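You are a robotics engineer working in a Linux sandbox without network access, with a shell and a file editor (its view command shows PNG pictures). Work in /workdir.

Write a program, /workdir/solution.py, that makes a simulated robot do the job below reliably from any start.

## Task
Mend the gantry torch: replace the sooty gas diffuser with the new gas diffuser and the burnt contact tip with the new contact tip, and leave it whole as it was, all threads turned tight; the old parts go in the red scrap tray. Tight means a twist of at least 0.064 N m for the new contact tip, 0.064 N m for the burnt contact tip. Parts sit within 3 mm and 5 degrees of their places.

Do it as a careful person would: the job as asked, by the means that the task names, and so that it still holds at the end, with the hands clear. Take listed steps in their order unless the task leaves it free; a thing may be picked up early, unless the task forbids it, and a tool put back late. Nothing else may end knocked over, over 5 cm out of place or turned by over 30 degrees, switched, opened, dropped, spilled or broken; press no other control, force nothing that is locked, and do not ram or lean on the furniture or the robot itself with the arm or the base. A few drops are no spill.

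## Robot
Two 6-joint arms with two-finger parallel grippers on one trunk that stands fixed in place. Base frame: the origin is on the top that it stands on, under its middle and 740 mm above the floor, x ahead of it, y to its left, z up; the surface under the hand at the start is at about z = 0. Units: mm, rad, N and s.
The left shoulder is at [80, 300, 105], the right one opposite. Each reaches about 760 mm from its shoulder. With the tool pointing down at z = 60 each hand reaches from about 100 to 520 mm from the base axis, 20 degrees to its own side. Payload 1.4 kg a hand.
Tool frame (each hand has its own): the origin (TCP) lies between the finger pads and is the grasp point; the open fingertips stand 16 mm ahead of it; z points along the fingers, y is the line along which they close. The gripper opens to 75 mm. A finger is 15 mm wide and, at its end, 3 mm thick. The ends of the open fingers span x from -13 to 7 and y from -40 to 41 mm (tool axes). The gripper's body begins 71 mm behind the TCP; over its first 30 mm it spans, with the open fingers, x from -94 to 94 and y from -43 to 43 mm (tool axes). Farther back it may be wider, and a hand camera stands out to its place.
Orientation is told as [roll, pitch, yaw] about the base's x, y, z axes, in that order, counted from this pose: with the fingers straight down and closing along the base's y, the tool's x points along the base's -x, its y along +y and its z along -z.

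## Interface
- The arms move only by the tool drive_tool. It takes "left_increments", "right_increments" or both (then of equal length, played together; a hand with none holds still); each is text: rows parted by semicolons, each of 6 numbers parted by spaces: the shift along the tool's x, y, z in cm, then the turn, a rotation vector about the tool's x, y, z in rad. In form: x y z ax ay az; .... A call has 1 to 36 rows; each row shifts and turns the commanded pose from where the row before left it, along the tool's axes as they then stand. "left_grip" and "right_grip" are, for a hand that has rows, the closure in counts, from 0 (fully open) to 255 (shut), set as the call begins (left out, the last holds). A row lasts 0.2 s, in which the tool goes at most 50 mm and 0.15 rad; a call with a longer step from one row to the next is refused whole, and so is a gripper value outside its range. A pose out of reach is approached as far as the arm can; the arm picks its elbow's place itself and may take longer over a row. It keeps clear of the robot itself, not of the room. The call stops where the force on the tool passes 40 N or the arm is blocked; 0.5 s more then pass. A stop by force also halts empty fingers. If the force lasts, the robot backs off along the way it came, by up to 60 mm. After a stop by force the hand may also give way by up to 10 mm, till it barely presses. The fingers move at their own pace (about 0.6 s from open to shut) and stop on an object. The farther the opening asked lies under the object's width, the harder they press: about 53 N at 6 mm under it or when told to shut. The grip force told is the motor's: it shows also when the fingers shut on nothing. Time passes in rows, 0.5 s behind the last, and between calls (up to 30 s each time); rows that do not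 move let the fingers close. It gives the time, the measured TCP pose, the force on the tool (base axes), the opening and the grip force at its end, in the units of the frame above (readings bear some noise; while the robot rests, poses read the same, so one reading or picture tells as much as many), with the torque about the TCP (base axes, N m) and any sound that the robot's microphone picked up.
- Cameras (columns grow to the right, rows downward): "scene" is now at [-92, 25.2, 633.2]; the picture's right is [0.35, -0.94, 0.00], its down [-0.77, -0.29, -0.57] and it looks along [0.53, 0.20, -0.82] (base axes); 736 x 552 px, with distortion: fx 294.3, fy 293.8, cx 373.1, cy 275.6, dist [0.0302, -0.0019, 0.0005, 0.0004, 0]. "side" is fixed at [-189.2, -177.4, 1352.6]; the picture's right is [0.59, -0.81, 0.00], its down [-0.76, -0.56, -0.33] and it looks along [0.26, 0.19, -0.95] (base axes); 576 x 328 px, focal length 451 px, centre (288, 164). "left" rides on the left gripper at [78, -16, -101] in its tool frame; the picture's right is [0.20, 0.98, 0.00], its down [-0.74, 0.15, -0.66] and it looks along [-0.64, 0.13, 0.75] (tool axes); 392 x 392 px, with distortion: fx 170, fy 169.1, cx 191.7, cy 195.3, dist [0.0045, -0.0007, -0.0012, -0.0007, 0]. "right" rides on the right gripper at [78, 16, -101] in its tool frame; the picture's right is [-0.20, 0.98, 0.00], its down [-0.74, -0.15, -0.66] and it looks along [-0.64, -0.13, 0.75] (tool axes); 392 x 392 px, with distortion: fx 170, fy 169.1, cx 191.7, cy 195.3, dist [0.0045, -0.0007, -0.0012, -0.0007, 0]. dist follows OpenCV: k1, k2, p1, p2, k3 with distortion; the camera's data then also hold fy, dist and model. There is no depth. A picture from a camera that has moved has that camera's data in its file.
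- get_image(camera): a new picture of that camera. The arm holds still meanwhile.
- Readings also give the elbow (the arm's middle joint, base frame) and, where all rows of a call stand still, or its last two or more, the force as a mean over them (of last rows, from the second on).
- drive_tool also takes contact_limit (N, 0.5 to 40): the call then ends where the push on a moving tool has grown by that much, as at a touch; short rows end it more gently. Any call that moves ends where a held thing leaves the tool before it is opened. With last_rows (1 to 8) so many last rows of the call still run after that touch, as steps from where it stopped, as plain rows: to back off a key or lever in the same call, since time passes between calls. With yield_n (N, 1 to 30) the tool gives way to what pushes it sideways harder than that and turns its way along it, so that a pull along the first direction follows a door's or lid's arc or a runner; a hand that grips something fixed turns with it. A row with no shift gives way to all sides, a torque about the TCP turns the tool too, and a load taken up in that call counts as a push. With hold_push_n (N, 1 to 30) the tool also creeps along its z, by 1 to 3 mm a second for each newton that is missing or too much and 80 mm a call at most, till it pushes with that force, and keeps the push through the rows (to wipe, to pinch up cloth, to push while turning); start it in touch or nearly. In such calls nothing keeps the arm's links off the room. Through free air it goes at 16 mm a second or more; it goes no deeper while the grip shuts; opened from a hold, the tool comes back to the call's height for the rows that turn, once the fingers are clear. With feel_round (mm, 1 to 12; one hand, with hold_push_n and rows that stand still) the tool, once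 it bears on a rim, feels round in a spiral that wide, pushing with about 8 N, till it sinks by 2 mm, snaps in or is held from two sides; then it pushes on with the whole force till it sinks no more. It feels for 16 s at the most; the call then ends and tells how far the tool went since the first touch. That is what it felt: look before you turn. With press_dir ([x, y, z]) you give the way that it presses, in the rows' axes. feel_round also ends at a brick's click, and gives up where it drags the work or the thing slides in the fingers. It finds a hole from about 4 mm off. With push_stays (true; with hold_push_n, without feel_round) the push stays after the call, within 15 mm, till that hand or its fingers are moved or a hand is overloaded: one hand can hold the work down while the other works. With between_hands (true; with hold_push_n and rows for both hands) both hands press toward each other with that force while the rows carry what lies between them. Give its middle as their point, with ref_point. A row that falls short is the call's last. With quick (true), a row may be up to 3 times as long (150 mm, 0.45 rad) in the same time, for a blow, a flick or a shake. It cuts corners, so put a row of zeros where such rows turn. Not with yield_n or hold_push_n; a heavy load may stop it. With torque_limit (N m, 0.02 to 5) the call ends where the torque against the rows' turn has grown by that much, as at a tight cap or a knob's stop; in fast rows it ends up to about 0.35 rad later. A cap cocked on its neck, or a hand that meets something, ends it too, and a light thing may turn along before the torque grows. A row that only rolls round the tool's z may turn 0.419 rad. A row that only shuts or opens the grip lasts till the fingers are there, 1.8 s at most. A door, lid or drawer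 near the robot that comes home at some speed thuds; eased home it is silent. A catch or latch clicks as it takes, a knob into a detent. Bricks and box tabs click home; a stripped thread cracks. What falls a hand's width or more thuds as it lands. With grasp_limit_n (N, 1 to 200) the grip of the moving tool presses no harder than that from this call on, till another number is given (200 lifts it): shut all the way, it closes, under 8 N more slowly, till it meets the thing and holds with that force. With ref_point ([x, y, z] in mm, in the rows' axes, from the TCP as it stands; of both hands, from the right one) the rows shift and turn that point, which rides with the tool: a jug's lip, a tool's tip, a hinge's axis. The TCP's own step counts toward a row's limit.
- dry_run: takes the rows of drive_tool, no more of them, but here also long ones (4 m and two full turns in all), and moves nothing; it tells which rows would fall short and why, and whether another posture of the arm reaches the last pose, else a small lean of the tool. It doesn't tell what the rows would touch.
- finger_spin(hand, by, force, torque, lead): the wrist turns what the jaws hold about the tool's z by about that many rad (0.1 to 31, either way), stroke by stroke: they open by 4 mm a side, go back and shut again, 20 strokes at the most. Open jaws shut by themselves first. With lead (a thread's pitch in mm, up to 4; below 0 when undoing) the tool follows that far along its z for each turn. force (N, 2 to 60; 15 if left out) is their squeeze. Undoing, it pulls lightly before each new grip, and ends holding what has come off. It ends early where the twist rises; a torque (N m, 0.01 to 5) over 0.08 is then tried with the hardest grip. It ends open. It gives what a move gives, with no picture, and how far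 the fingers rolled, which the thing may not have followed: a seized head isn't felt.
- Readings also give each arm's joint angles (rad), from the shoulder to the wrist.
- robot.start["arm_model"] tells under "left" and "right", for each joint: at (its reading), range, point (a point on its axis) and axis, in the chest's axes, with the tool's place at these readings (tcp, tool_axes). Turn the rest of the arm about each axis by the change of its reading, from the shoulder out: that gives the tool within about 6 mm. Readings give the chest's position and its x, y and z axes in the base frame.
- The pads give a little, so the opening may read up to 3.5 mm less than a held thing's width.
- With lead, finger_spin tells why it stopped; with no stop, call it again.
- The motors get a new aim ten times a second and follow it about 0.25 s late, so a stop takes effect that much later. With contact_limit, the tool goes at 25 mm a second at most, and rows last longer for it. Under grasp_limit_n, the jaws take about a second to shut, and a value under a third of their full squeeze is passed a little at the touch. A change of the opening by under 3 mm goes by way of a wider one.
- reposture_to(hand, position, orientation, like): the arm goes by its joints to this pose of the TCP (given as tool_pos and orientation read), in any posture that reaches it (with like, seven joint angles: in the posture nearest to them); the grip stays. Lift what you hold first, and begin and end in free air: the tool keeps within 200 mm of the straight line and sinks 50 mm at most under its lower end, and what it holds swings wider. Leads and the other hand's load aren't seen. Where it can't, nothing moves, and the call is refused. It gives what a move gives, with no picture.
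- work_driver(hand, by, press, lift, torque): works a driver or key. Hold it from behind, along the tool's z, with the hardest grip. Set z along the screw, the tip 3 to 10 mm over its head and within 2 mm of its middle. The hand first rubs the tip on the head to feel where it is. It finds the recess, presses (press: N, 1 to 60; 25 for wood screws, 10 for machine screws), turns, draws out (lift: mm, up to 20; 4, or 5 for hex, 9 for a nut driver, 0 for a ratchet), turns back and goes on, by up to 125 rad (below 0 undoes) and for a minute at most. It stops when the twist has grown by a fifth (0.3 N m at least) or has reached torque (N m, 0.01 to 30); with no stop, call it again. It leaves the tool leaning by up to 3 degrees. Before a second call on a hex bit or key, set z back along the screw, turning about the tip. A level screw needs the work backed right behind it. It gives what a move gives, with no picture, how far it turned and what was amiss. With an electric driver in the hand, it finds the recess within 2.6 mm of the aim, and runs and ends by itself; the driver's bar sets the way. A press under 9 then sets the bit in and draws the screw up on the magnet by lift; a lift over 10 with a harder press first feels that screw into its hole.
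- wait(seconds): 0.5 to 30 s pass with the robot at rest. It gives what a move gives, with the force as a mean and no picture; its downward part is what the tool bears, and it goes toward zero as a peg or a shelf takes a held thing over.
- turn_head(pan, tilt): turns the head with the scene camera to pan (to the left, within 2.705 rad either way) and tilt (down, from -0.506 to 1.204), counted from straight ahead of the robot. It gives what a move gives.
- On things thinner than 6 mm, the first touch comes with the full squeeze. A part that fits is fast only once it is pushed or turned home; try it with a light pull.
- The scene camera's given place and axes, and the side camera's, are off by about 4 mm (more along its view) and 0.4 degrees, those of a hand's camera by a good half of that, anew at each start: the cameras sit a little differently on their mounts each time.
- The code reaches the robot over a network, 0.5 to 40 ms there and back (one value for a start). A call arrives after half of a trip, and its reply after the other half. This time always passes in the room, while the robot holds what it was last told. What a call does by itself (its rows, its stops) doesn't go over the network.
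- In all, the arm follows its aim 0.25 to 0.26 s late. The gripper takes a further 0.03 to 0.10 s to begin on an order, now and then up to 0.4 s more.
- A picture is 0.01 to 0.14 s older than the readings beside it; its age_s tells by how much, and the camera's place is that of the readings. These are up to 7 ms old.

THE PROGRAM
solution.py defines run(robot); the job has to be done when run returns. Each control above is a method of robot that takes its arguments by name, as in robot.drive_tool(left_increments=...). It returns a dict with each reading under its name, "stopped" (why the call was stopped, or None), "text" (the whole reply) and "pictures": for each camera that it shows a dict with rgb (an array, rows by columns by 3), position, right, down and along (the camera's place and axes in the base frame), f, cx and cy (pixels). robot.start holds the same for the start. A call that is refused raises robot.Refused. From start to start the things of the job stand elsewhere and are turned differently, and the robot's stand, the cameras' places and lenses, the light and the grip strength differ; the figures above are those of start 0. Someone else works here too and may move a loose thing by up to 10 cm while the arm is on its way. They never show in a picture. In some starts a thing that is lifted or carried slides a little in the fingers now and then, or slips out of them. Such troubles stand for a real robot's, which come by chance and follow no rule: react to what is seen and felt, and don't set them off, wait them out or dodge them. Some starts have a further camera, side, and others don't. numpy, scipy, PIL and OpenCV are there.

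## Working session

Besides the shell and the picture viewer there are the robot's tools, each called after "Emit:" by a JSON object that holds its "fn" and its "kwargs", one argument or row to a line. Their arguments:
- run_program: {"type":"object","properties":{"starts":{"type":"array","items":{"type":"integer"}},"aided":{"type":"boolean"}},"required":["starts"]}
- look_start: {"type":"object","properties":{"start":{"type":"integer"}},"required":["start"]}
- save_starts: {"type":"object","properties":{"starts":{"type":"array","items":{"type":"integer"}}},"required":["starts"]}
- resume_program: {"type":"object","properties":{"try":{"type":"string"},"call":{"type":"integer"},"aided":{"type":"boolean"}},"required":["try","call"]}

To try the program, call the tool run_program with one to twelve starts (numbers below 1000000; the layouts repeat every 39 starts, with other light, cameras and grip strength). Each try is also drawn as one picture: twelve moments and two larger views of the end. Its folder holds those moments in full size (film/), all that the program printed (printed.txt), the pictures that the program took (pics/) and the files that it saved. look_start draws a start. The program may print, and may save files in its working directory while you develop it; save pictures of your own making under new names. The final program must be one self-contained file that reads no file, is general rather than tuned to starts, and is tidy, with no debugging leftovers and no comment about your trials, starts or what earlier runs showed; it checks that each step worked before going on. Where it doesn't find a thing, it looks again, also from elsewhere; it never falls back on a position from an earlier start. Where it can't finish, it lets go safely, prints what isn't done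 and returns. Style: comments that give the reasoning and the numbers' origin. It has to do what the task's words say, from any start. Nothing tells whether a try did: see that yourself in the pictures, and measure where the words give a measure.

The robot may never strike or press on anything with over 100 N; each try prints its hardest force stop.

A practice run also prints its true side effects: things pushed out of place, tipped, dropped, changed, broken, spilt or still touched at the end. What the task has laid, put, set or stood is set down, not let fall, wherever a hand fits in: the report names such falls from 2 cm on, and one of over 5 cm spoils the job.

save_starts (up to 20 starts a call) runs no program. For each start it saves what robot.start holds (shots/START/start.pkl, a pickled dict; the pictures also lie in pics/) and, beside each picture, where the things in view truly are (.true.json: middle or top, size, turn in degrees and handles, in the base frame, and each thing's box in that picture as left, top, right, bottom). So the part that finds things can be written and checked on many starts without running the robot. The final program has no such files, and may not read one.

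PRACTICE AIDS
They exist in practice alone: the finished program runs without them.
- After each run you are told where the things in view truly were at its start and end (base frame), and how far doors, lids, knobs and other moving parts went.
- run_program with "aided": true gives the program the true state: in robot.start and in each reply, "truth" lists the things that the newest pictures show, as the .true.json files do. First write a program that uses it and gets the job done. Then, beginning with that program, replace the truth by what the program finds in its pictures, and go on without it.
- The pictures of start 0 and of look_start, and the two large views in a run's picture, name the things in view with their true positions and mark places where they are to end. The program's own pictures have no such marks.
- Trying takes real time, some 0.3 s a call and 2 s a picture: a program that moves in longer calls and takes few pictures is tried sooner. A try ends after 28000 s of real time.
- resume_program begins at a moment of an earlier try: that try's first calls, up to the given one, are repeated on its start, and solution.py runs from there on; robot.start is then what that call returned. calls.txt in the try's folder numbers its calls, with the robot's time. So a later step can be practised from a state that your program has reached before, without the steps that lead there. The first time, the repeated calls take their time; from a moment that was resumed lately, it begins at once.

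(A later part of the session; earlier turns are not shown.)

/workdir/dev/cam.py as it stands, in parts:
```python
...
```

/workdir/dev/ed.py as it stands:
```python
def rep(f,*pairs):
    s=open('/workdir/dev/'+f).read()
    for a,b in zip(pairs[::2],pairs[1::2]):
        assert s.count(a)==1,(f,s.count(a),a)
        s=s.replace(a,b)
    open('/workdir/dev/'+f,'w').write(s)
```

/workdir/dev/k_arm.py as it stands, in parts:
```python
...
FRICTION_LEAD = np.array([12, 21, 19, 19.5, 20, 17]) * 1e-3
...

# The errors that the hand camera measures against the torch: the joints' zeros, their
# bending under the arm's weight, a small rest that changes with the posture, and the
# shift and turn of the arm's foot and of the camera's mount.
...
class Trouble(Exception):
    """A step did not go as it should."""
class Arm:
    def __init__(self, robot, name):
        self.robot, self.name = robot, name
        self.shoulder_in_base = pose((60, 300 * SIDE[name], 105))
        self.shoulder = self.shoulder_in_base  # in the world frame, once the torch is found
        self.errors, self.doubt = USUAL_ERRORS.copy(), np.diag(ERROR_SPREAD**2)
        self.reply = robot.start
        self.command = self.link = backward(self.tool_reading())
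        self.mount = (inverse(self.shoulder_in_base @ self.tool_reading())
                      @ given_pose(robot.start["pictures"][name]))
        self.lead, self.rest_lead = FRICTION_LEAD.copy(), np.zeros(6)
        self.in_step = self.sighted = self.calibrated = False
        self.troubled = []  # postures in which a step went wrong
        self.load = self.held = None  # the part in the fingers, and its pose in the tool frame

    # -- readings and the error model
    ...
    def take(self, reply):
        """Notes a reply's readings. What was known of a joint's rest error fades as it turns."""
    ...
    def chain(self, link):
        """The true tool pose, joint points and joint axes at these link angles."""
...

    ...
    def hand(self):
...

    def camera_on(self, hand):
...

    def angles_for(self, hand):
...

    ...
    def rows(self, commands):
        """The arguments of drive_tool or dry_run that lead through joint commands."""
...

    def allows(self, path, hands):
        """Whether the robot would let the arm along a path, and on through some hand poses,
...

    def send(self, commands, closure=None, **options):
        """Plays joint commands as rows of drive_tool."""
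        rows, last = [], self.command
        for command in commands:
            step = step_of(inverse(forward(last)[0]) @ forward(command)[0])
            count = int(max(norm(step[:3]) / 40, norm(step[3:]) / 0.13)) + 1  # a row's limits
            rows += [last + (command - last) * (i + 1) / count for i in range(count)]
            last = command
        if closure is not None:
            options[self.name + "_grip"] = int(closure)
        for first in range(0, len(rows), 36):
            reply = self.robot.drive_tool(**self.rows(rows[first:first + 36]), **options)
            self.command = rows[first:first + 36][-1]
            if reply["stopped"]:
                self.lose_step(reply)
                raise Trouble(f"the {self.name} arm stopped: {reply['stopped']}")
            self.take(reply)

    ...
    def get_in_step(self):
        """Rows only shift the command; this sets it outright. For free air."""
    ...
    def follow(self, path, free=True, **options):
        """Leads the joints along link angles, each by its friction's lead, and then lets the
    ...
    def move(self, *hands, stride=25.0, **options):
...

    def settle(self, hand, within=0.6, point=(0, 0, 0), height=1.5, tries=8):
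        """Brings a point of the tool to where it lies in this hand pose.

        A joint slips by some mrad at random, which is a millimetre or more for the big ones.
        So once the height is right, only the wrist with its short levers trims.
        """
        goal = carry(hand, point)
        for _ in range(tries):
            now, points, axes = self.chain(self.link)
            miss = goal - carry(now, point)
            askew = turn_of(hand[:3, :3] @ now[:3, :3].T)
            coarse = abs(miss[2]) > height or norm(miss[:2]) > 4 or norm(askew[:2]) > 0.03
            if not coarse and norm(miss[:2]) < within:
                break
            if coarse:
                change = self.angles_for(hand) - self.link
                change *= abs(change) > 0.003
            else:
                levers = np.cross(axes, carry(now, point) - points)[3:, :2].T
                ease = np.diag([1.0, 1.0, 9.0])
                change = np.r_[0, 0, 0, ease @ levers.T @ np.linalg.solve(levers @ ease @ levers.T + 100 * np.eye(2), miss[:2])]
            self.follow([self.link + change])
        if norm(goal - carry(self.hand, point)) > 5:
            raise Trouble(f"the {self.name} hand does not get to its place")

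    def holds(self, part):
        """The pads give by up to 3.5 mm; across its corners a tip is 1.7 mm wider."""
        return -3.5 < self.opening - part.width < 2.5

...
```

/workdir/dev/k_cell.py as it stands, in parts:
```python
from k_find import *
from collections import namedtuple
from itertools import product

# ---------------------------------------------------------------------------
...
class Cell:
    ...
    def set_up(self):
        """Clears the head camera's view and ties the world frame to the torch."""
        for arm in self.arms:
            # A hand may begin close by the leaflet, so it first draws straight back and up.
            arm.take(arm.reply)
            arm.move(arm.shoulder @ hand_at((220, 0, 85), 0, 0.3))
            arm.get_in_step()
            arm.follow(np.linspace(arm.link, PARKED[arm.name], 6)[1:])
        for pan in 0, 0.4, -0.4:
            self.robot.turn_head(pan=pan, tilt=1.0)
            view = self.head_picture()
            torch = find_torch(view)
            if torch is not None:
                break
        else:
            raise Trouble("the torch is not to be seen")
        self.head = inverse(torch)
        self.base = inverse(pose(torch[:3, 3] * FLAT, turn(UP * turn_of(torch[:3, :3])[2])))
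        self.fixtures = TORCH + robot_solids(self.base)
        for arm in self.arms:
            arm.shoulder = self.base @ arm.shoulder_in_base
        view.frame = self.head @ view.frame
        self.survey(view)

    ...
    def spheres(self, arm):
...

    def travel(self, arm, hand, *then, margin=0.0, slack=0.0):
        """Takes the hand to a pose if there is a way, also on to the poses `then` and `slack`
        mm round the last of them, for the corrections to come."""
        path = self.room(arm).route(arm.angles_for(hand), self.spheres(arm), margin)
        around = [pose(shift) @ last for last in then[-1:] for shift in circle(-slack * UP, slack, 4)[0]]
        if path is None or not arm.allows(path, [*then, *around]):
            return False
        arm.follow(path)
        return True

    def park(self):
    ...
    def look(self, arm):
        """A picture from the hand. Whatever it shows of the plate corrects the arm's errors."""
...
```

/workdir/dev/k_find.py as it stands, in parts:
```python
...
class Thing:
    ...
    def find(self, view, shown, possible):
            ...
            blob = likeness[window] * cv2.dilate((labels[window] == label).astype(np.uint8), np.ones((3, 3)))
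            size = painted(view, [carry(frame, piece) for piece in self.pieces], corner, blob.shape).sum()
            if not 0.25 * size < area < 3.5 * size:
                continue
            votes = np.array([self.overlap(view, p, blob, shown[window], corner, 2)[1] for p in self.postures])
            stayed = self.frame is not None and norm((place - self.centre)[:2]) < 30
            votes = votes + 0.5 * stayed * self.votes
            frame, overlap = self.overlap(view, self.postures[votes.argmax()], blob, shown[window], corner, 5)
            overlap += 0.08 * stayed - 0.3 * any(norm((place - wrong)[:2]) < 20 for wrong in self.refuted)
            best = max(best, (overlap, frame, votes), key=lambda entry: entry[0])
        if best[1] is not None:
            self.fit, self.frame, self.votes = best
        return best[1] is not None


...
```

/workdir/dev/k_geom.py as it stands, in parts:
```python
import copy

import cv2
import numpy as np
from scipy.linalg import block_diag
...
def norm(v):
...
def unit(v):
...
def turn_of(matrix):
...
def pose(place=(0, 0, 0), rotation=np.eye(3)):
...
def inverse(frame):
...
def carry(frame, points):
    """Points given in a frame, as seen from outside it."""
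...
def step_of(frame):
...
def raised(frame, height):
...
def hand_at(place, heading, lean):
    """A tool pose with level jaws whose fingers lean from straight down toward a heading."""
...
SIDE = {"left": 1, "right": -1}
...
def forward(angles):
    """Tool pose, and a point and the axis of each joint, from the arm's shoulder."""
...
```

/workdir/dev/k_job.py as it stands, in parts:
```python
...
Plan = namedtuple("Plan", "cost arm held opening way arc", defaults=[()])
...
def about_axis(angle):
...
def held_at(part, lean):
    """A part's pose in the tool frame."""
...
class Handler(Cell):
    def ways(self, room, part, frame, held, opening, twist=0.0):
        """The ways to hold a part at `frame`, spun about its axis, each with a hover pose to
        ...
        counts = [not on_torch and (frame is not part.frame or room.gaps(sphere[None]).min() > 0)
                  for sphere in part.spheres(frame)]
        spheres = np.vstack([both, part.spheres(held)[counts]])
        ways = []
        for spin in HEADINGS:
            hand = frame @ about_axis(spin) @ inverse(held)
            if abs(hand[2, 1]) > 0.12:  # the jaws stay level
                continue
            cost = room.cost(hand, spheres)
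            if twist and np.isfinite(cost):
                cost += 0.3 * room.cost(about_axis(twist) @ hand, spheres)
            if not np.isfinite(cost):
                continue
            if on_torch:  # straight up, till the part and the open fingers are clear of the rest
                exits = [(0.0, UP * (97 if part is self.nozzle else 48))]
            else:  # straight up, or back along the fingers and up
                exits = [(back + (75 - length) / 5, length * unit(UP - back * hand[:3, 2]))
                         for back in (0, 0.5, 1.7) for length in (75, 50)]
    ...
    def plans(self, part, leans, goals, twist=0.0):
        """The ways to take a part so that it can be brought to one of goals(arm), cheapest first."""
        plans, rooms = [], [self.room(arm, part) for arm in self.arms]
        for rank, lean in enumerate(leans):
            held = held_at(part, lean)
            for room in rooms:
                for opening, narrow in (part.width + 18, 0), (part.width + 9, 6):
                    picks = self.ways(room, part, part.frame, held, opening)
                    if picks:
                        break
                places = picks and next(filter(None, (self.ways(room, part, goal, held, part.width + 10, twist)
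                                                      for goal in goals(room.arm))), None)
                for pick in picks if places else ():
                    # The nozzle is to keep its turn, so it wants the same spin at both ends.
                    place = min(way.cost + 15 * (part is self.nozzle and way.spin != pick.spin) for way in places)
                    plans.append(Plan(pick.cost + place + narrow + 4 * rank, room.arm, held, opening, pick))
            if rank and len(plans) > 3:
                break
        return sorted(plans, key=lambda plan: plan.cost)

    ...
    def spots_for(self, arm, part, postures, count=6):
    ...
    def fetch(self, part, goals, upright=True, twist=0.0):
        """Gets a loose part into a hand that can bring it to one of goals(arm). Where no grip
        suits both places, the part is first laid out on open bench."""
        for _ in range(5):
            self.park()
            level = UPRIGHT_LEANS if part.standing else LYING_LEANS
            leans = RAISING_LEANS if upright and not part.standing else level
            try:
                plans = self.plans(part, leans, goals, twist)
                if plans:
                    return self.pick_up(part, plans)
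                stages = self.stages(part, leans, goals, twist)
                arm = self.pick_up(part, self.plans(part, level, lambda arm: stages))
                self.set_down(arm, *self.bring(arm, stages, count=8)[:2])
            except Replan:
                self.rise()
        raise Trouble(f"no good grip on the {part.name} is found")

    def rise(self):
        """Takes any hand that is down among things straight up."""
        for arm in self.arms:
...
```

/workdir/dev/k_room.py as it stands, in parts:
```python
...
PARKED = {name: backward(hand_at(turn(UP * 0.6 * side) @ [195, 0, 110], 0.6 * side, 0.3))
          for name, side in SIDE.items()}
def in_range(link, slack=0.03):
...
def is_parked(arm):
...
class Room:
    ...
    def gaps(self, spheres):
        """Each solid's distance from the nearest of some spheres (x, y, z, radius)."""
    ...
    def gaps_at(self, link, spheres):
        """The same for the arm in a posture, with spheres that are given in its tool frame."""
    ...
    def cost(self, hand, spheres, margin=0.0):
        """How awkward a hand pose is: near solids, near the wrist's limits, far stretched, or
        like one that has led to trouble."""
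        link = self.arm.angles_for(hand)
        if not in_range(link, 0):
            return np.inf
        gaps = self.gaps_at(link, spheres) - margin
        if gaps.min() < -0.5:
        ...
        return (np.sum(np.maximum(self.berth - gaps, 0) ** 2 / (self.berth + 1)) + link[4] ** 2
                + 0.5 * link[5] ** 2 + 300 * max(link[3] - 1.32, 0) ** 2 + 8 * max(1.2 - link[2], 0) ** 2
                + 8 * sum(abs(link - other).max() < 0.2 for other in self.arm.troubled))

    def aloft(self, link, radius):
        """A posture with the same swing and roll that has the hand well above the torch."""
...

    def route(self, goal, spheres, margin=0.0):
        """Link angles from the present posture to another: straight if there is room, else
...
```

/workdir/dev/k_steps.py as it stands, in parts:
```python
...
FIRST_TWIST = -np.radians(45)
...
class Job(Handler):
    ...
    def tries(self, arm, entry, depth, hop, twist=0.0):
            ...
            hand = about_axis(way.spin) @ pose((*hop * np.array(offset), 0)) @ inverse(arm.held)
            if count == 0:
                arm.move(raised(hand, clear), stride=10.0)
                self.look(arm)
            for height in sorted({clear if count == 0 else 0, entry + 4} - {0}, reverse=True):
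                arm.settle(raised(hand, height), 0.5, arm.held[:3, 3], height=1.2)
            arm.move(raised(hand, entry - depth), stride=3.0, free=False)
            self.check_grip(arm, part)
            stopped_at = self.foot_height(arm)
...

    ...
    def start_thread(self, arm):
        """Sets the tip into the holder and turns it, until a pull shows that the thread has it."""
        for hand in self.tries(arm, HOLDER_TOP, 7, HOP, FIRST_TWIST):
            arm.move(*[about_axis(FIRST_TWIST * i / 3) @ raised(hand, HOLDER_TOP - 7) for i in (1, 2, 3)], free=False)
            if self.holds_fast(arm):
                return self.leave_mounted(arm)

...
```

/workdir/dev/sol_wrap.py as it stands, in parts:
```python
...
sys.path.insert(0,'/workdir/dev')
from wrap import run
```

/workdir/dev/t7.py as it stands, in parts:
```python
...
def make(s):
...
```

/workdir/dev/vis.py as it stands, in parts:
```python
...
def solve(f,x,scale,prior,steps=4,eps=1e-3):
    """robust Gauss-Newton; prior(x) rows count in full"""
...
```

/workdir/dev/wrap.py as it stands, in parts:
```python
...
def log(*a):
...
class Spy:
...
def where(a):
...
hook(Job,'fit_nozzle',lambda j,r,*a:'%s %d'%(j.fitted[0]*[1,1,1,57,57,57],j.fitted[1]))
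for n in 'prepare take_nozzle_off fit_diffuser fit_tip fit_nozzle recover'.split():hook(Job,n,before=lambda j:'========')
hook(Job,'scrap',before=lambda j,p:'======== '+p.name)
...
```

```bash
cd /workdir/dev; export OMP_NUM_THREADS=1; cat > t11.py <<'E'
from t7 import *
np.set_printoptions(precision=2)
for s in 1,4,8:
  j=make(s);p=j.new_tip
  j.nozzle.frame=pose((-101,117,0));j.nozzle.mounted=False
  for t in j.old_tip,j.old_diffuser:t.frame=None;t.mounted=False
  j.new_diffuser.frame=j.new_diffuser.home;j.new_diffuser.mounted=True
  for arm in j.arms:
    room=j.room(arm,p)
    for lean in 1.05,1.2,-1.05,-.85,-.7:
        held=held_at(p,lean);W=j.ways(room,p,p.home,held,21,FIRST_TWIST)
        for w in W[:2]:
            a,b=arm.angles_for(w.hand),arm.angles_for(about_axis(FIRST_TWIST)@w.hand)
            print(s,arm.name[0],lean,round(np.degrees(w.spin)),round(w.cost,1),a,b-a)
E
python3 t11.py; ./lg 24 2 prepare 200 | grep -A14 "search new\|fit_tip" | head -60; ./lg 24 12 "scrap ======== sooty" 14
```

```text
1 r 1.05 60 2.8 [ 0.74 -0.83  2.65  0.29  0.26  0.16] [ 0.59  0.29 -0.17  0.22 -1.13 -0.9 ]
1 r 1.05 45 2.9 [ 0.99 -0.84  2.66  0.29 -0.18 -0.1 ] [ 0.4   0.55 -0.37  0.57 -0.85 -1.12]
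1 r 1.2 60 3.0 [ 0.7  -0.96  2.8   0.12  0.32  0.13] [ 0.73  0.37 -0.19  0.21 -1.35 -0.83]
1 r 1.2 75 4.5 [ 0.46 -0.79  2.73  0.16  0.78  0.39] [ 0.82 -0.04  0.02 -0.02 -1.47 -0.72]
1 l 1.05 -75 2.8 [-1.09 -0.1   2.26 -0.07 -0.19 -0.11] [ 0.23  0.32 -0.46  0.65 -0.77 -0.85]
1 l 1.05 -90 3.6 [-0.99 -0.04  2.19  0.02 -0.5  -0.32] [ 0.14  0.5  -0.75  1.11 -0.55 -1.14]
1 l 1.2 -75 3.2 [-1.08 -0.13  2.43 -0.35 -0.21 -0.08] [ 0.26  0.34 -0.49  0.71 -0.89 -0.8 ]
1 l 1.2 -90 3.9 [-0.95 -0.06  2.35 -0.27 -0.57 -0.25] [ 0.16  0.56 -0.86  1.4  -0.63 -1.28]
4 r 1.05 45 2.8 [ 0.48 -0.82  2.65  0.28  0.26  0.15] [ 0.59  0.28 -0.17  0.22 -1.13 -0.89]
4 r 1.05 30 2.9 [ 0.73 -0.83  2.66  0.28 -0.18 -0.1 ] [ 0.4   0.54 -0.38  0.57 -0.85 -1.12]
4 r 1.2 45 3.0 [ 0.44 -0.95  2.8   0.11  0.32  0.13] [ 0.72  0.37 -0.19  0.21 -1.34 -0.82]
4 r 1.2 30 3.1 [ 0.76 -0.97  2.8   0.11 -0.22 -0.09] [ 0.45  0.7  -0.46  0.7  -0.97 -1.22]
4 l 1.05 -75 2.9 [-1.03  0.16  2.   -0.05 -0.24 -0.14] [ 0.19  0.34 -0.57  0.75 -0.73 -0.84]
4 l 1.05 -30 3.4 [-1.3   0.26  1.84  0.15  0.65  0.45] [ 0.26 -0.1   0.16 -0.2  -0.89 -0.59]
4 l 1.2 -75 3.3 [-1.02  0.13  2.17 -0.34 -0.27 -0.11] [ 0.21  0.34 -0.59  0.81 -0.84 -0.78]
4 l 1.2 -30 3.7 [-1.33  0.24  2.   -0.16  0.74  0.36] [ 0.31 -0.1   0.16 -0.19 -1.01 -0.47]
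8 r 1.05 60 2.6 [ 0.9  -0.29  2.42 -0.03  0.12  0.07] [ 0.35  0.2  -0.23  0.31 -0.93 -0.72]
8 r 1.05 45 2.9 [ 1.04 -0.28  2.41 -0.02 -0.22 -0.13] [ 0.25  0.38 -0.46  0.68 -0.77 -0.93]
8 r 1.2 60 2.7 [ 0.89 -0.33  2.58 -0.3   0.14  0.06] [ 0.41  0.23 -0.25  0.3  -1.08 -0.61]
8 r 1.2 45 3.1 [ 1.06 -0.32  2.57 -0.29 -0.26 -0.1 ] [ 0.29  0.41 -0.51  0.78 -0.88 -0.91]
8 l 1.05 -30 3.1 [-1.13 -0.29  2.4   0.07  0.52  0.33] [ 0.41 -0.    0.   -0.01 -1.02 -0.66]
8 l 1.05 -75 3.6 [-0.72 -0.29  2.4   0.07 -0.51 -0.32] [ 0.17  0.54 -0.65  1.04 -0.54 -1.2 ]
8 l 1.2 -30 3.4 [-1.17 -0.33  2.55 -0.2   0.6   0.27] [ 0.5  -0.    0.   -0.   -1.19 -0.53]
8 l 1.2 -75 4.2 [-0.67 -0.33  2.56 -0.21 -0.59 -0.26] [ 0.18  0.62 -0.79  1.35 -0.61 -1.39]
 30 75 search new contact tip
 32 82 sees new contact tip NO (true [36. 5. 31.])
 32 82 sees new gas diffuser [-168.5 -110.9 10. ] up fit1.03 err [ 1.5 -0.9 0. ]
 32 82 survey #7
 35 91 sight_torch #8 True r [-50.8 -47.7 177.4] h45 l0.32 o74.9 sd0.4
 35 91 sees new contact tip [62.4 22.5 5.5] lying29 fit0.72 err [ 26.4 17.5 -25.5]
 36 98 take_nozzle_off ========
 37 98 sees new contact tip NO (true [36. 5. 31.])
 37 98 sees new gas diffuser [-168.4 -110.8 10. ] up fit1.03 err [ 1.6 -0.8 0. ]
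 37 98 survey #9
 40 110 approach nozzle cost6 op45 arc0 r [ -2.7 -4.1 221.2] h60 l0.42 o46.1
 41 110 sight_torch #10 True r [ -2.7 -4.6 221. ] h59 l0.42 o46.1 sd0.3
 44 118 shut_on r [ -1.6 -3.2 124.2] h60 l0.42 o27.7 F[-1.2 -1.7 -0.3]
 45 121 !! drive_tool ['heard: pop'] None
 45 121 lift r [ -1.7 -4.3 217.9] h60 l0.41 o27.7
--
 251 636 fit_tip ========
 253 643 sees new contact tip NO (true [36. 5. 31.])
 253 643 sees nozzle [-110.8 37.9 38. ] up fit0.98 err [ 0.2 -0.1 0. ]
 253 643 survey #30
 257 671 approach new contact tip cost18 op29 arc0 l [57.1 19.5 91.1] h29 l0.28 o28.9
 258 671 sight_torch #31 True l [57.6 19.8 92.4] h29 l0.28 o28.9 sd0.2
 258 671 sees new contact tip [37.9 6. 30.5] up fit0.96 err [ 1.9 1. -0.5]
 258 671 TROUBLE the new contact tip lies otherwise than it seemed
 263 690 approach new contact tip cost20 op29 arc0 r [ 35.2 4.8 112.5] h15 l0.28 o29.5
 264 690 sight_torch #32 True r [ 34.3 5.6 112.5] h15 l0.28 o29.5 sd0.2
 264 690 sees new contact tip NO (true [36. 5. 31.])
 264 690 TROUBLE the new contact tip is no longer there
 264 690 recover ========
 268 703 fit_tip ========
 268 703 search new contact tip
 269 703 sees new contact tip NO (true [36. 5. 31.])
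 269 703 sees nozzle [-110.9 37.9 38. ] up fit0.99 err [ 0.1 -0.1 0. ]
 269 703 survey #33
 272 712 sight_torch #34 True r [-48.7 -48.1 179.1] h44 l0.34 o43.6 sd0.3
 272 712 sees new contact tip NO (true [36. 5. 31.])
 275 717 sight_torch #35 True r [ 0.8 -69.9 175.4] h89 l0.32 o43.6 sd0.3
 275 717 sees new contact tip NO (true [36. 5. 31.])
 279 731 sight_torch #36 True l [-36.8 60.8 172.1] h-60 l0.31 o28.9 sd0.2
 279 731 sees new contact tip NO (true [36. 5. 31.])
 282 737 sight_torch #37 True l [-68.4 18.2 175.3] h-15 l0.32 o28.9 sd0.3
 282 737 sees new contact tip NO (true [36. 5. 31.])
 286 751 sight_torch #38 True r [ -12.7 -141.7 175.8] h29 l0.32 o43.6 sd0.3
 286 751 sees new contact tip NO (true [36. 5. 31.])
 290 765 sight_torch #39 True r [-148.1 -100.4 176.3] h59 l0.33 o43.6 sd0.4
--
 316 828 fit_tip ========
 316 828 search new contact tip
 317 828 sees new contact tip NO (true [36. 5. 31.])
 317 828 sees nozzle [-110.9 37.9 38. ] up fit0.98 err [ 0.1 -0.1 0. ]
 317 828 survey #46
 320 837 sight_torch #47 True r [-49.9 -47.5 178.2] h45 l0.33 o43.6 sd0.3
 320 837 sees new contact tip NO (true [36. 5. 31.])
 323 843 sight_torch #48 True r [ -2.1 -71.2 175.1] h89 l0.32 o43.6 sd0.3
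 323 843 sees new contact tip NO (true [36. 5. 31.])
 327 857 sight_torch #49 True l [-37.5 60.4 177.6] h-60 l0.33 o28.9 sd0.2
 327 857 sees new contact tip NO (true [36. 5. 31.])
 330 862 sight_torch #50 True l [-66.5 20.1 177.9] h-15 l0.32 o28.9 sd0.3
 330 862 sees new contact tip NO (true [36. 5. 31.])
 334 876 sight_torch #51 True r [ -13.3 -142.6 174. ] h29 l0.32 o43.6 sd0.3
 206 578 scrap ======== sooty gas diffuser
 209 590 sees new contact tip NO (true [ -54. -268. 23.])
 209 590 sees new gas diffuser [-137.9 -8.5 10. ] up fit1.03 err [ 1.1 -0.5 0. ]
 209 590 sees nozzle [ 44.8 -110.5 38. ] up fit1.01 err [-0.2 -0.5 0. ]
 209 590 survey #27
 213 609 approach sooty gas diffuser cost16 op38 arc0 l [ -1.5 6.4 151.8] h-74 l0.29 o38.1
 214 609 sight_torch #28 True l [ -1.1 6.4 151.2] h-74 l0.28 o38.1 sd0.3
 223 624 TROUBLE the left hand does not get to its place
 223 624 recover ========
 228 642 scrap ======== sooty gas diffuser
 229 642 sees new contact tip NO (true [ -54. -268. 23.])
 229 642 sees new gas diffuser [-138. -8.4 10. ] up fit1.03 err [ 1. -0.4 0. ]
 229 642 sees nozzle [ 45. -110.5 38. ] up fit1.01 err [-0. -0.5 0. ]
 229 642 sees burnt contact tip NO (true [ -9. 268. 27.])
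```

```bash
cd /workdir/dev; export OMP_NUM_THREADS=1; cat > t11.py <<'E'
from t7 import *
np.set_printoptions(precision=2)
j=make(1);p=j.new_tip
j.nozzle.frame=pose((-101,117,0));j.nozzle.mounted=False
for t in j.old_tip,j.old_diffuser:t.frame=None;t.mounted=False
j.new_diffuser.frame=j.new_diffuser.home;j.new_diffuser.mounted=True
arm=j.arms[0];arm.held=held_at(p,1.2);arm.load=p;p.frame=None;arm.reply=dict(arm.reply,right_grip_width=12)
for z in 130,160,175:
  arm.link=arm.angles_for(hand_at((-14.8,12.4,z),np.radians(15),1.17));room=j.room(arm);print(arm.link,in_range(arm.link),room.gaps_at(arm.link,j.spheres(arm)).min())
  n=m=0;t0=time.time()
  for g in j.spots_for(arm,p,p.postures[:1]+p.postures[1::3]):
    for w in j.ways(room,p,g,arm.held,21):
        n+=1
        if n<8:m+=room.route(arm.angles_for(w.hover),j.spheres(arm)) is not None
  print(n,m,room.route(PARKED['right'],j.spheres(arm)) is not None,time.time()-t0)
E
python3 t11.py; ./lg 24 12 "scrap ======== sooty" 30 | tail -14; sed -n 296,308p ../runs/024_start1/calls.txt
```

```text
[ 1.44 -0.51  2.5   0.42 -1.02 -0.76] True 7.671276509077323
15 7 True 5.0231170654296875
[ 1.44 -0.53  2.39  0.55 -1.02 -0.76] True 35.179319379535826
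15 7 True 3.4340085983276367
[ 1.44 -0.53  2.33  0.61 -1.02 -0.76] True 49.894564866931994
15 7 True 3.258164644241333
 234 661 sight_torch #30 True l [ -1.6 2.4 153.9] h-60 l0.31 o38.2 sd0.2
 244 678 shut_on l [-1.7 2.5 98.3] h-60 l0.28 o19.2 F[-0.5 3.3 -0.1]
 245 681 lift l [ -3. 4.2 154.7] h-59 l0.30 o19.2
 248 689 sight_torch #31 True l [-10.2 332.1 105.3] h-75 l0.29 o19.2 sd0.5 load err [-0.2 0.1 1.1]
 248 689 measure_load [ 0.3 0. -0.2 0. 0. -0. ] 29 -> err [-0.1 -0.2 0.9]
 248 689 bring l [-10.2 332.1 105.3] h-75 l0.29 o19.2 goal [ -7.8 330.3 4. ]
 250 695 let_go l [-11. 336.8 24.6] h-75 l0.26 o19.2 foot [-10.4 333.8 5. ] F[-0.1 0. 3.1]
 254 700 sight_torch #32 True l [ -8.5 338.5 105.9] h-75 l0.29 o33.1 sd0.5
 254 700 check_scrapped 1.20
 254 700 fit_diffuser ========
 256 706 sees new contact tip NO (true [ -54. -268. 23.])
 256 706 sees new gas diffuser [-137.9 -8.4 10. ] up fit1.03 err [ 1.1 -0.4 0. ]
 256 706 sees nozzle [ 45. -110.6 38. ] up fit1.01 err [ 0. -0.6 0. ]
 256 706 sees sooty gas diffuser NO (true [ -9. 333. 14.])
296 762.1 s wait
297 764.3 s drive_tool
298 767.1 s wait
299 769.9 s wait
300 772.8 s wait
301 775.7 s wait
302 778.6 s wait
303 781.6 s wait
304 784.5 s wait
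305 787.4 s wait
306 790.2 s wait
307 792.9 s wait
```

```bash
cd /workdir/dev; cat > x1.py <<'E'
from wrap import *
SUBSETS=np.array(list(product((0,1),repeat=6))[1:],bool)
def settle2(self,hand,within=0.6,point=(0,0,0),height=1.5,tries=8):
    goal=carry(hand,point)
    weights=np.array([1,1,within/height,within/.03,within/.03,within/.06])
    for _ in range(tries):
        now,points,axes=self.chain(self.link)
        miss=weights*np.r_[goal-carry(now,point),turn_of(hand[:3,:3]@now[:3,:3].T)]
        if max(norm(miss[:2]),abs(miss[2]),norm(miss[3:]))<within:break
        levers=weights*np.c_[np.cross(axes,carry(now,point)-points),axes]
        best=np.inf,None
        for used in SUBSETS:
            L=levers*used[:,None]
            change=np.linalg.solve(L@L.T+9*np.eye(6),L@miss)
            change*=abs(change)>.002
            if change.any():
                best=min(best,(np.sum((miss-change@L)**2)+np.sum((.12*FRICTION_LEAD*(change!=0)*norm(L))**2),change),key=lambda e:e[0])
        if best[1] is None:break
        self.follow([self.link+best[1]])
def run(robot):
    import wrap
    wrap.LOG=open('log.txt','w');j=J[0]=Job(Spy(robot));rng=np.random.default_rng(0)
    for a in j.arms:
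        a.take(a.reply);a.move(a.shoulder@hand_at((220,0,85),0,.3));a.get_in_step();a.follow(np.linspace(a.link,PARKED[a.name],6)[1:])
    a=j.arms[0]
    for name,H in(('a',hand_at((230,-90,140),np.radians(60),.3)),('b',hand_at((230,-90,140),np.radians(60),1.2)),('c',hand_at((260,30,140),np.radians(70),1.2)),('d',hand_at((260,150,110),np.radians(80),.3))):
        a.follow(np.linspace(a.link,a.angles_for(raised(H,40)),14)[1:]);P=carry(inverse(H),H[:3,3]-20*UP)
        for k in range(7):
          for m,f in(('old',Arm.settle),('new',settle2)):
            a.move(pose(rng.normal(0,3,3))@raised(H,25),stride=10.);a.move(H,stride=10.);n=NCALL[0];e0=carry(H,P)-carry(a.hand,P)
            try:f(a,H,.5,P,1.2)
            except Trouble:pass
            n=NCALL[0]-n;e=carry(H,P)-carry(a.hand,P);sk=norm(turn_of(H[:3,:3]@a.hand[:3,:3].T))
            a.move(raised(H,-11),stride=3.,free=False);e2=carry(H,P)-carry(a.hand,P)
            print(name,m,n,*np.round([norm(e0[:2]),norm(e[:2]),e[2],sk*57,norm(e2[:2])],2))
E
cp ../solution.py sol_wrap.py; cat sol_wrap.py; sed 's/from wrap import/from x1 import/' sol_wrap.py > ../solution.py
```

```text
import sys
sys.path.insert(0,'/workdir/dev')
from wrap import run
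```

Emit:
{"fn": "run_program", "kwargs": {
  "starts": [7,28],
  "aided": true
}}

```text
start 7: the program crashed; ended at 409 s after 215 calls; force stops 0; side effects: none; picture: runs/025_start7/film.png
truly, at the start (base frame, mm): new gas diffuser middle [307.0, -144.0, 10.0], turned 17.0 degrees; new contact tip middle [205.0, -191.0, 23.0], turned -125.0 degrees; long copper nozzle middle [280.0, -40.0, 103.0], turned -90.0 degrees; burnt contact tip middle [280.0, -40.0, 117.0], turned -90.0 degrees; scrap top [270.0, 260.0, 4.0], turned -90.0 degrees; red scrap tray middle [270.0, 260.0, 16.0], turned -90.0 degrees; leaflet middle [515.0, -33.0, 133.0], turned -89.0 degrees
truly, at the end (base frame, mm): new gas diffuser middle [307.0, -144.0, 10.0], turned 17.0 degrees; new contact tip middle [205.0, -191.0, 23.0], turned -125.0 degrees; long copper nozzle middle [280.0, -40.0, 103.0], turned -90.0 degrees; scrap top [270.0, 260.0, 4.0], turned -90.0 degrees; red scrap tray middle [270.0, 260.0, 16.0], turned -90.0 degrees; leaflet middle [515.0, -33.0, 133.0], turned -89.0 degrees
a old 2 0.89 0.03 0.84 0.92 0.61
a new 0 0.43 0.43 0.71 0.26 1.27
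a old 0 0.18 0.18 0.31 0.33 0.99
a new 4 0.65 0.26 0.58 0.44 0.49
a old 0 0.19 0.19 -0.01 0.2 0.8
a new 0 0.3 0.3 0.18 0.12 0.46
a old 0 0.18 0.18 -0.2 0.2 0.32
a new 2 1.13 0.26 0.2 0.75 0.94
a old 0 0.37 0.37 0.77 0.19 0.56
a new 0 0.46 0.46 0.51 0.18 0.55
a old 3 0.66 0.29 0.27 1.09 1.11
a new 0 0.17 0.17 0.81 0.39 1.44
a old 1 0.62 0.15 -0.29 0.33 0.38
a new 0 0.4 0.4 0.28 0.08 0.77
b old 1 0.15 0.33 0.32 0.21 0.26
b new 1 0.34 0.44 0.61 0.29 0.4
b old 0 0.3 0.3 -1.06 0.1 0.2
b new 2 0.98 0.41 0.06 0.86 0.46
b old 1 1.48 0.19 0.99 0.2 1.2
b new 4 1.19 0.33 -0.84 0.32 0.25
b old 4 0.72 0.13 0.31 0.11 0.55
b new 1 1.49 0.17 0.19 1.19 0.38
b old 2 0.44 0.33 -0.46 0.7 0.7
b new 3 0.46 0.27 0.42 0.92 1.65
b old 3 0.14 0.22 -1.01 1.01 0.45
b new 3 1.08 0.47 0.19 0.12 0.72
b old 0 0.2 0.2 0.1 0.08 1.04
b new 5 0.97 0.23 0.51 0.95 1.1
c old 0 0.49 0.49 -0.27 0.29 0.27
c new 2 0.48 0.23 0.44 0.33 0.92
c old 8 1.03 0.93 -0.69 0.18 0.55
c new 3 2.21 0.44 -0.97 0.95 0.62
c old 4 1.55 0.36 1.11 0.19 1.88
c new 1 1.26 0.41 0.02 1.07 1.37
c old 1 0.62 0.09 0.36 0.39 0.48
c new 0 0.25 0.25 0.01 0.14 1.09
c old 3 0.52 0.25 0.3 0.23 1.14
c new 1 1.05 0.29 0.35 0.75 1.18
c old 6 0.8 0.26 0.24 0.15 0.4
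c new 0 0.41 0.41 0.43 0.25 0.11
c old 8 2.13 0.64 -0.69 0.96 0.59
c new 1 0.63 0.3 0.59 0.55 1.67
Traceback (most recent call last):
  File "/workdir/dev/x1.py", line 27, in run
    a.follow(np.linspace(a.link,a.angles_for(raised(H,40)),14)[1:]);P=carry(inverse(H),H[:3,3]-20*UP)
             ~~~~~~~~~~~^^^^^^^^^^^^^^^^^^^^^^^^^^^^^^^^^^^^^^
TypeError: unsupported operand type(s) for -: 'NoneType' and 'float'

start 28: the program crashed; ended at 473 s after 251 calls; force stops 0; side effects: none; picture: runs/025_start28/film.png
truly, at the start (base frame, mm): new gas diffuser middle [212.0, -221.0, 10.0], turned 74.0 degrees; new contact tip middle [151.0, -186.0, 23.0], turned -91.0 degrees; long copper nozzle middle [280.0, -140.0, 103.0], turned -90.0 degrees; burnt contact tip middle [280.0, -140.0, 117.0], turned -90.0 degrees; scrap top [270.0, 160.0, 4.0], turned -90.0 degrees; red scrap tray middle [270.0, 160.0, 16.0], turned -90.0 degrees; leaflet middle [509.0, -9.0, 133.0], turned -88.0 degrees
truly, at the end (base frame, mm): new gas diffuser middle [212.0, -221.0, 10.0], turned 74.0 degrees; new contact tip middle [151.0, -186.0, 23.0], turned -91.0 degrees; long copper nozzle middle [280.0, -140.0, 103.0], turned -90.0 degrees; scrap top [270.0, 160.0, 4.0], turned -90.0 degrees; red scrap tray middle [270.0, 160.0, 16.0], turned -90.0 degrees; leaflet middle [509.0, -9.0, 133.0], turned -88.0 degrees
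a old 1 2.04 0.47 0.1 0.92 1.49
a new 5 0.78 0.48 0.21 0.38 0.64
a old 3 1.25 0.11 0.4 0.43 0.41
a new 4 1.17 0.27 0.29 0.34 0.3
a old 3 1.15 0.39 0.98 0.63 0.8
a new 4 2.06 0.36 0.16 0.18 2.11
a old 3 1.09 0.39 0.04 0.16 1.79
a new 5 1.61 0.47 -0.08 2.82 0.3
a old 0 0.29 0.29 -0.22 0.12 0.74
a new 3 1.28 0.44 0.69 1.69 1.06
a old 2 1.09 0.41 0.29 0.69 0.16
a new 6 0.97 0.16 -0.3 0.51 0.49
a old 5 2.0 0.22 -0.5 0.19 0.36
a new 1 0.35 0.17 1.04 0.63 0.52
b old 2 0.94 0.24 0.17 0.66 1.06
b new 1 1.41 0.26 0.69 0.77 0.6
b old 3 0.39 0.26 -0.29 0.95 1.01
b new 2 1.36 0.34 0.93 0.65 0.16
b old 1 1.45 0.46 -0.4 0.17 0.7
b new 1 0.98 0.35 -0.31 0.51 1.49
b old 4 0.89 0.37 -1.09 0.37 0.34
b new 3 0.71 0.43 0.06 0.8 0.87
b old 4 0.94 0.29 0.17 0.65 1.18
b new 2 1.76 0.42 0.03 1.17 1.17
b old 8 1.5 0.92 -2.97 0.55 0.22
b new 1 0.86 0.26 -0.01 0.63 0.73
b old 0 0.46 0.46 1.03 0.14 0.64
b new 4 0.56 0.25 0.3 0.58 1.91
c old 2 2.64 0.38 0.56 1.37 0.7
c new 2 1.41 0.06 0.68 1.59 1.49
c old 6 1.08 0.41 -0.82 0.51 0.83
c new 2 2.27 0.2 0.02 0.63 0.71
c old 5 1.17 0.48 -0.53 0.6 0.89
c new 2 1.73 0.24 0.46 0.41 0.92
c old 3 1.29 0.29 0.38 0.86 1.14
c new 1 3.06 0.46 -0.05 0.6 1.32
c old 1 0.71 0.46 -0.08 0.32 0.4
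c new 6 1.14 0.02 0.15 0.32 1.38
c old 1 1.2 0.18 -0.32 0.79 0.35
c new 2 0.61 0.23 -0.31 0.82 1.24
c old 1 0.87 0.19 -0.64 0.43 0.74
c new 1 0.82 0.36 -0.31 0.68 0.72
Traceback (most recent call last):
  File "/workdir/dev/x1.py", line 27, in run
    a.follow(np.linspace(a.link,a.angles_for(raised(H,40)),14)[1:]);P=carry(inverse(H),H[:3,3]-20*UP)
             ~~~~~~~~~~~^^^^^^^^^^^^^^^^^^^^^^^^^^^^^^^^^^^^^^
TypeError: unsupported operand type(s) for -: 'NoneType' and 'float'
```

```bash
cd /workdir/dev; export OMP_NUM_THREADS=1; cp sol_wrap.py ../solution.py; cat > e.py <<'E'
from ed import rep
s=open('k_arm.py').read()
a=s.index('    def settle(');b=s.index('    def holds(')
s=s[:a]+'''    def settle(self, hand, within=0.6, point=(0, 0, 0), height=1.5):
        """Brings a point of the tool to where it lies in this hand pose: `within` so many mm
        across and `height` mm in height, the tool's tilt within 0.025 rad.

        Every joint that moves slips by some mrad at random, which is most of a millimetre at
        the tool. So each trim uses the set of joints that leaves the least expected error.
        """
        goal = carry(hand, point)
        weights = within / np.array([within, within, height, 0.025, 0.025, 0.04])
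        for _ in range(8):
            now, points, axes = self.chain(self.link)
            miss = weights * np.r_[goal - carry(now, point), turn_of(hand[:3, :3] @ now[:3, :3].T)]
            if max(norm(miss[:2]), abs(miss[2]), norm(miss[3:])) < within:
                break
            levers = weights * np.c_[np.cross(axes, carry(now, point) - points), axes]
            changes = np.array([np.linalg.solve(used @ used.T + 9 * np.eye(6), used @ miss)
                                for used in JOINT_SETS[..., None] * levers])
            changes *= abs(changes) > 0.002  # less would not overcome the friction
            slips = (changes != 0) @ (0.12 * FRICTION_LEAD * norm(levers)) ** 2
            errors = norm(miss - changes @ levers) ** 2 + np.where(changes.any(1), slips, np.inf)
            self.follow([self.link + changes[errors.argmin()]])
        if norm(goal - carry(self.hand, point)) > 5:
            raise Trouble(f"the {self.name} hand does not get to its place")

'''+s[b:]
open('k_arm.py','w').write(s)
rep('k_geom.py','import copy\n','import copy\nfrom collections import namedtuple\nfrom itertools import product\n')
rep('k_cell.py','from collections import namedtuple\nfrom itertools import product\n','')
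rep('k_arm.py',
'''
# The errors that the hand camera''','''JOINT_SETS = np.array(list(product((0, 1), repeat=6)))

# The errors that the hand camera''',
'''        self.troubled = []  # postures in which a step went wrong
''','''        self.troubled = []  # postures in which a step went wrong
        self.trail = []  # the paths by which it has come from its parking place
''',
'''        rows, last = [], self.command
        for command in commands:
            step = step_of(inverse(forward(last)[0]) @ forward(command)[0])
            count = int(max(norm(step[:3]) / 40, norm(step[3:]) / 0.13)) + 1  # a row's limits
            rows += [last + (command - last) * (i + 1) / count for i in range(count)]
            last = command
''','''        rows, ahead = [self.command], list(commands)
        while ahead:
            step = step_of(inverse(forward(rows[-1])[0]) @ forward(ahead[0])[0])
            if norm(step[:3]) > 45 or norm(step[3:]) > 0.14 or abs(ahead[0] - rows[-1]).max() > 0.15:
                ahead.insert(0, (rows[-1] + ahead[0]) / 2)  # too long for one row
            else:
                rows.append(ahead.pop(0))
''',
'for first in range(0, len(rows), 36):','for first in range(1, len(rows), 36):')
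rep('k_room.py',
'''near the wrist's limits, far stretched, or
        like one''','''near the wrist's limits, far stretched or
        folded, or like one''',
''' + 8 * max(1.2 - link[2], 0) ** 2
                + 8 * sum(''',''' + 8 * max(1.2 - link[2], 0) ** 2
                + 40 * max(link[2] - 2.45, 0) ** 2 + 8 * sum(''',
'''    def aloft(self''','''    def hides(self, place, hand):
        """Whether a solid stands between a place and the camera of a hand."""
        sight = unit(self.arm.camera_on(hand)[:3, 3] - place)
        return self.gaps(np.c_[place + np.arange(20, 120, 5)[:, None] * sight, np.full(20, 5)]).min() < 0

    def aloft(self''')
rep('k_find.py','''0.3 * any(norm((place - wrong)''','''0.12 * sum(norm((place - wrong)''')
rep('k_cell.py',
'''            # A hand may begin close by the leaflet, so it first draws straight back and up.
            arm.take(arm.reply)
            arm.move(arm.shoulder @ hand_at((220, 0, 85), 0, 0.3))
''','''            # A hand may begin just in front of the leaflet or just beside it. So it first
            # goes outward and a little back, and only then all the way back and up.
            arm.take(arm.reply)
            aside = pose((-25, 55 * SIDE[arm.name], 0)) @ arm.hand
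            arm.move(aside, arm.shoulder @ hand_at((205, 65 * SIDE[arm.name], 85), 0, 0.3))
''',
'''        arm.follow(path)
        return True
''','''        arm.trail.append([*path[::-1], arm.link])
        arm.follow(path)
        return True
''',
'''        for arm in self.arms:
            if not is_parked(arm):
                path = self.room(arm).route(PARKED[arm.name], self.spheres(arm))
                if path is None:
                    raise Trouble(f"the {arm.name} arm has no way back")
                arm.follow(path)
''','''        """Where no direct way is found, an arm goes back the way it came until there is one."""
        for arm in self.arms:
            while not is_parked(arm):
                path = self.room(arm).route(PARKED[arm.name], self.spheres(arm))
                if path is not None and arm.allows(path, []):
                    arm.follow(path)
                    break
                if not arm.trail:
                    raise Trouble(f"the {arm.name} arm has no way back")
                arm.follow(arm.trail.pop())
            arm.trail.clear()
''')
rep('k_job.py',
'''            cost = room.cost(hand, spheres)
''','''            # A part that has slid deep between the fingers can be let go a little above its place.
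            cost = room.cost(hand if on_torch or frame is part.frame else raised(hand, 3), spheres)
''',
'''                    plans.append(Plan(pick.cost + place + narrow + 4 * rank,''','''                    blind = 20 * sum(room.hides(part.centre, hand) for hand in (pick.hover, pick.hand))
                    plans.append(Plan(pick.cost + place + narrow + blind * (not part.mounted) + 4 * rank,
                                     ''')
rep('k_steps.py',
'''            if count == 0:
                arm.move(raised(hand, clear), stride=10.0)
                self.look(arm)
            for height in sorted({clear if count == 0 else 0, entry + 4} - {0}, reverse=True):
                arm.settle(raised(hand, height), 0.5, arm.held[:3, 3], height=1.2)
''','''            if count == 0:
                arm.move(raised(hand, clear), stride=10.0)
                self.look(arm)
                arm.settle(raised(hand, clear), 0.8, arm.held[:3, 3])
            arm.move(raised(hand, entry + 4), stride=10.0)
            arm.settle(raised(hand, entry + 4), 0.5, arm.held[:3, 3], height=1.2)
''',
'''HOP, FIRST_TWIST):
''','''HOP, FIRST_TWIST):
            if norm((arm.hand @ arm.held - hand @ arm.held)[:2, 3]) > 3.2:
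                continue  # it has skidded along the rim
''',
'''        self.rise()
        for arm in self.arms:
            if arm.load:
''','''        self.rise()
        self.park()
        for arm in self.arms:
            if arm.load:
''')
rep('wrap.py','''for n in 'prepare''','''_settle=Arm.settle
def settle(a,hand,within=.6,point=(0,0,0),**k):
    M=[];f=a.follow
    def g(*x,**y):M.append(carry(hand,point)-carry(a.hand,point));f(*x,**y)
    a.follow=g
    try:_settle(a,hand,within,point,**k)
    finally:
        del a.follow
        if len(M)>6:log('settle',*M,carry(hand,point)-carry(a.hand,point))
Arm.settle=settle
for n in 'prepare''')
E
python3 e.py; python3 -c "import wrap"; grep -n -B3 -A4 "blind" k_job.py; python3 t7.py 2 33 & python3 t7.py 12 11; wait
```

```text
83-                for pick in picks if places else ():
84-                    # The nozzle is to keep its turn, so it wants the same spin at both ends.
85-                    place = min(way.cost + 15 * (part is self.nozzle and way.spin != pick.spin) for way in places)
86:                    blind = 20 * sum(room.hides(part.centre, hand) for hand in (pick.hover, pick.hand))
87:                    plans.append(Plan(pick.cost + place + narrow + blind * (not part.mounted) + 4 * rank,
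88-                                      room.arm, held, opening, pick))
89-            if rank and len(plans) > 3:
90-                break
91-        return sorted(plans, key=lambda plan: plan.cost)
2 r59/0.42/6 [-130   65] l-119/0.42/11x9 l-59/0.28/12 |l-105/0.28/12 |r14/0.28/67 r105/0.28/1x9 |r59/0.42/6 r45/0.42/12 15s
12 r75/0.42/7 [-105  165] r-14/0.28/7x9 r45/0.28/11 |r29/0.28/13 |r-90/0.28/10 r105/0.28/1x9 |r75/0.42/7 r45/0.42/12 17s
11 r59/0.42/6 [  45 -110] l-119/0.28/7x9 l-59/0.28/13 |r75/0.28/11 |l-119/0.28/10 l0/0.28/1x9 |l-45/0.28/3 l-59/0.42/12 18s
33 l-45/0.42/17 [-105  115] l-135/0.28/7x9 l-75/0.28/19 |l-90/0.28/12 |l-135/0.28/9 r119/0.28/1x9 |l-45/0.42/25 r59/0.42/12 23s
```

```bash
cd /workdir/dev; export OMP_NUM_THREADS=1; cat > t11.py <<'E'
from t7 import *
np.set_printoptions(precision=2)
j=make(2);p=j.new_tip
j.nozzle.frame=pose((-111,38,0));j.nozzle.mounted=False
for t in j.old_tip,j.old_diffuser:t.frame=None;t.mounted=False
j.new_diffuser.frame=j.new_diffuser.home;j.new_diffuser.mounted=True
for arm in j.arms:
  room=j.room(arm,p)
  for lean in UPRIGHT_LEANS:
    held=held_at(p,lean)
    for op in 29,20:
        print(arm.name,lean,op,[(round(np.degrees(w.spin)),round(w.cost),int(room.hides(p.centre,w.hover)),int(room.hides(p.centre,w.hand))) for w in j.ways(room,p,p.frame,held,op)])
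E
python3 t11.py; python3 v.py r22_2 19 21 2>&1 | tail -1; ls ../runs/024_start2/pics | sed -n 30,36p
```

```text
right 0.28 29 [(15, 19, 1, 1), (0, 20, 1, 1)]
right 0.28 20 [(15, 19, 1, 1), (0, 20, 1, 1)]
right 0.42 29 []
right 0.42 20 []
right 0.15 29 [(15, 1, 1, 1), (0, 1, 1, 1), (30, 7, 1, 1), (-15, 7, 0, 0), (45, 34, 0, 1), (-30, 36, 0, 0)]
right 0.15 20 [(15, 1, 1, 1), (0, 1, 1, 1), (30, 6, 1, 1), (-15, 7, 0, 0), (45, 31, 0, 1), (-30, 34, 0, 0)]
right 0.56 29 []
right 0.56 20 []
right 0.7 29 []
right 0.7 20 []
right 0.85 29 [(120, 34, 0, 0)]
right 0.85 20 [(120, 18, 0, 0)]
right 1.0 29 []
right 1.0 20 []
left 0.28 29 [(0, 20, 1, 1), (15, 20, 1, 1)]
left 0.28 20 [(0, 20, 1, 1), (15, 20, 1, 1)]
left 0.42 29 []
left 0.42 20 []
left 0.15 29 [(0, 2, 1, 1), (15, 3, 1, 1), (-15, 7, 1, 1), (30, 10, 0, 1), (-30, 34, 0, 1), (45, 46, 0, 0)]
left 0.15 20 [(0, 2, 1, 1), (15, 3, 1, 1), (-15, 7, 1, 1), (30, 9, 0, 1), (-30, 32, 0, 1), (45, 42, 0, 0)]
left 0.56 29 []
left 0.56 20 []
left 0.7 29 [(-120, 34, 0, 0)]
left 0.7 20 [(-120, 22, 0, 0)]
left 0.85 29 [(-120, 24, 0, 0), (-105, 28, 0, 0)]
left 0.85 20 [(-105, 12, 0, 0), (-120, 16, 0, 0)]
left 1.0 29 []
left 1.0 20 []
055_right.png
064_right.json
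064_right.png
073_scene.json
073_scene.png
074_scene.json
074_scene.png
```

```bash
cd /workdir/dev; export OMP_NUM_THREADS=1; python3 - <<'E'
from ed import rep
rep('k_job.py','if rank and len(plans) > 3:','if rank and len(plans) > 3 and min(plan.cost for plan in plans) < 4 * rank + 16:')
E
python3 t7.py 2 33 & python3 t7.py 38 3; wait
```

```text
2 r59/0.42/6 [-130   65] l-119/0.42/11x9 l-59/0.28/12 |l-105/0.28/12 |r-14/0.15/23 r105/0.28/1x9 |r59/0.42/6 r45/0.42/12 16s
38 l-59/0.28/3 [  20 -110] l-119/0.28/7x9 l-59/0.28/13 |l-135/0.70/32 |r105/0.28/13 l0/0.28/1x9 |l-59/0.28/3 l-59/0.42/12 22s
3 r59/0.42/6 [-130   65] l-119/0.42/11x9 l-59/0.28/12 |r14/0.28/11 |r29/0.28/8 r105/0.28/1x9 |r59/0.42/6 r45/0.42/12 16s
33 l-45/0.42/17 [-105  115] l-135/0.28/7x9 l-75/0.28/19 |l-90/0.28/12 |l-135/0.28/9 r119/0.28/1x9 |l-119/0.56/16 r59/0.42/12 28s
```

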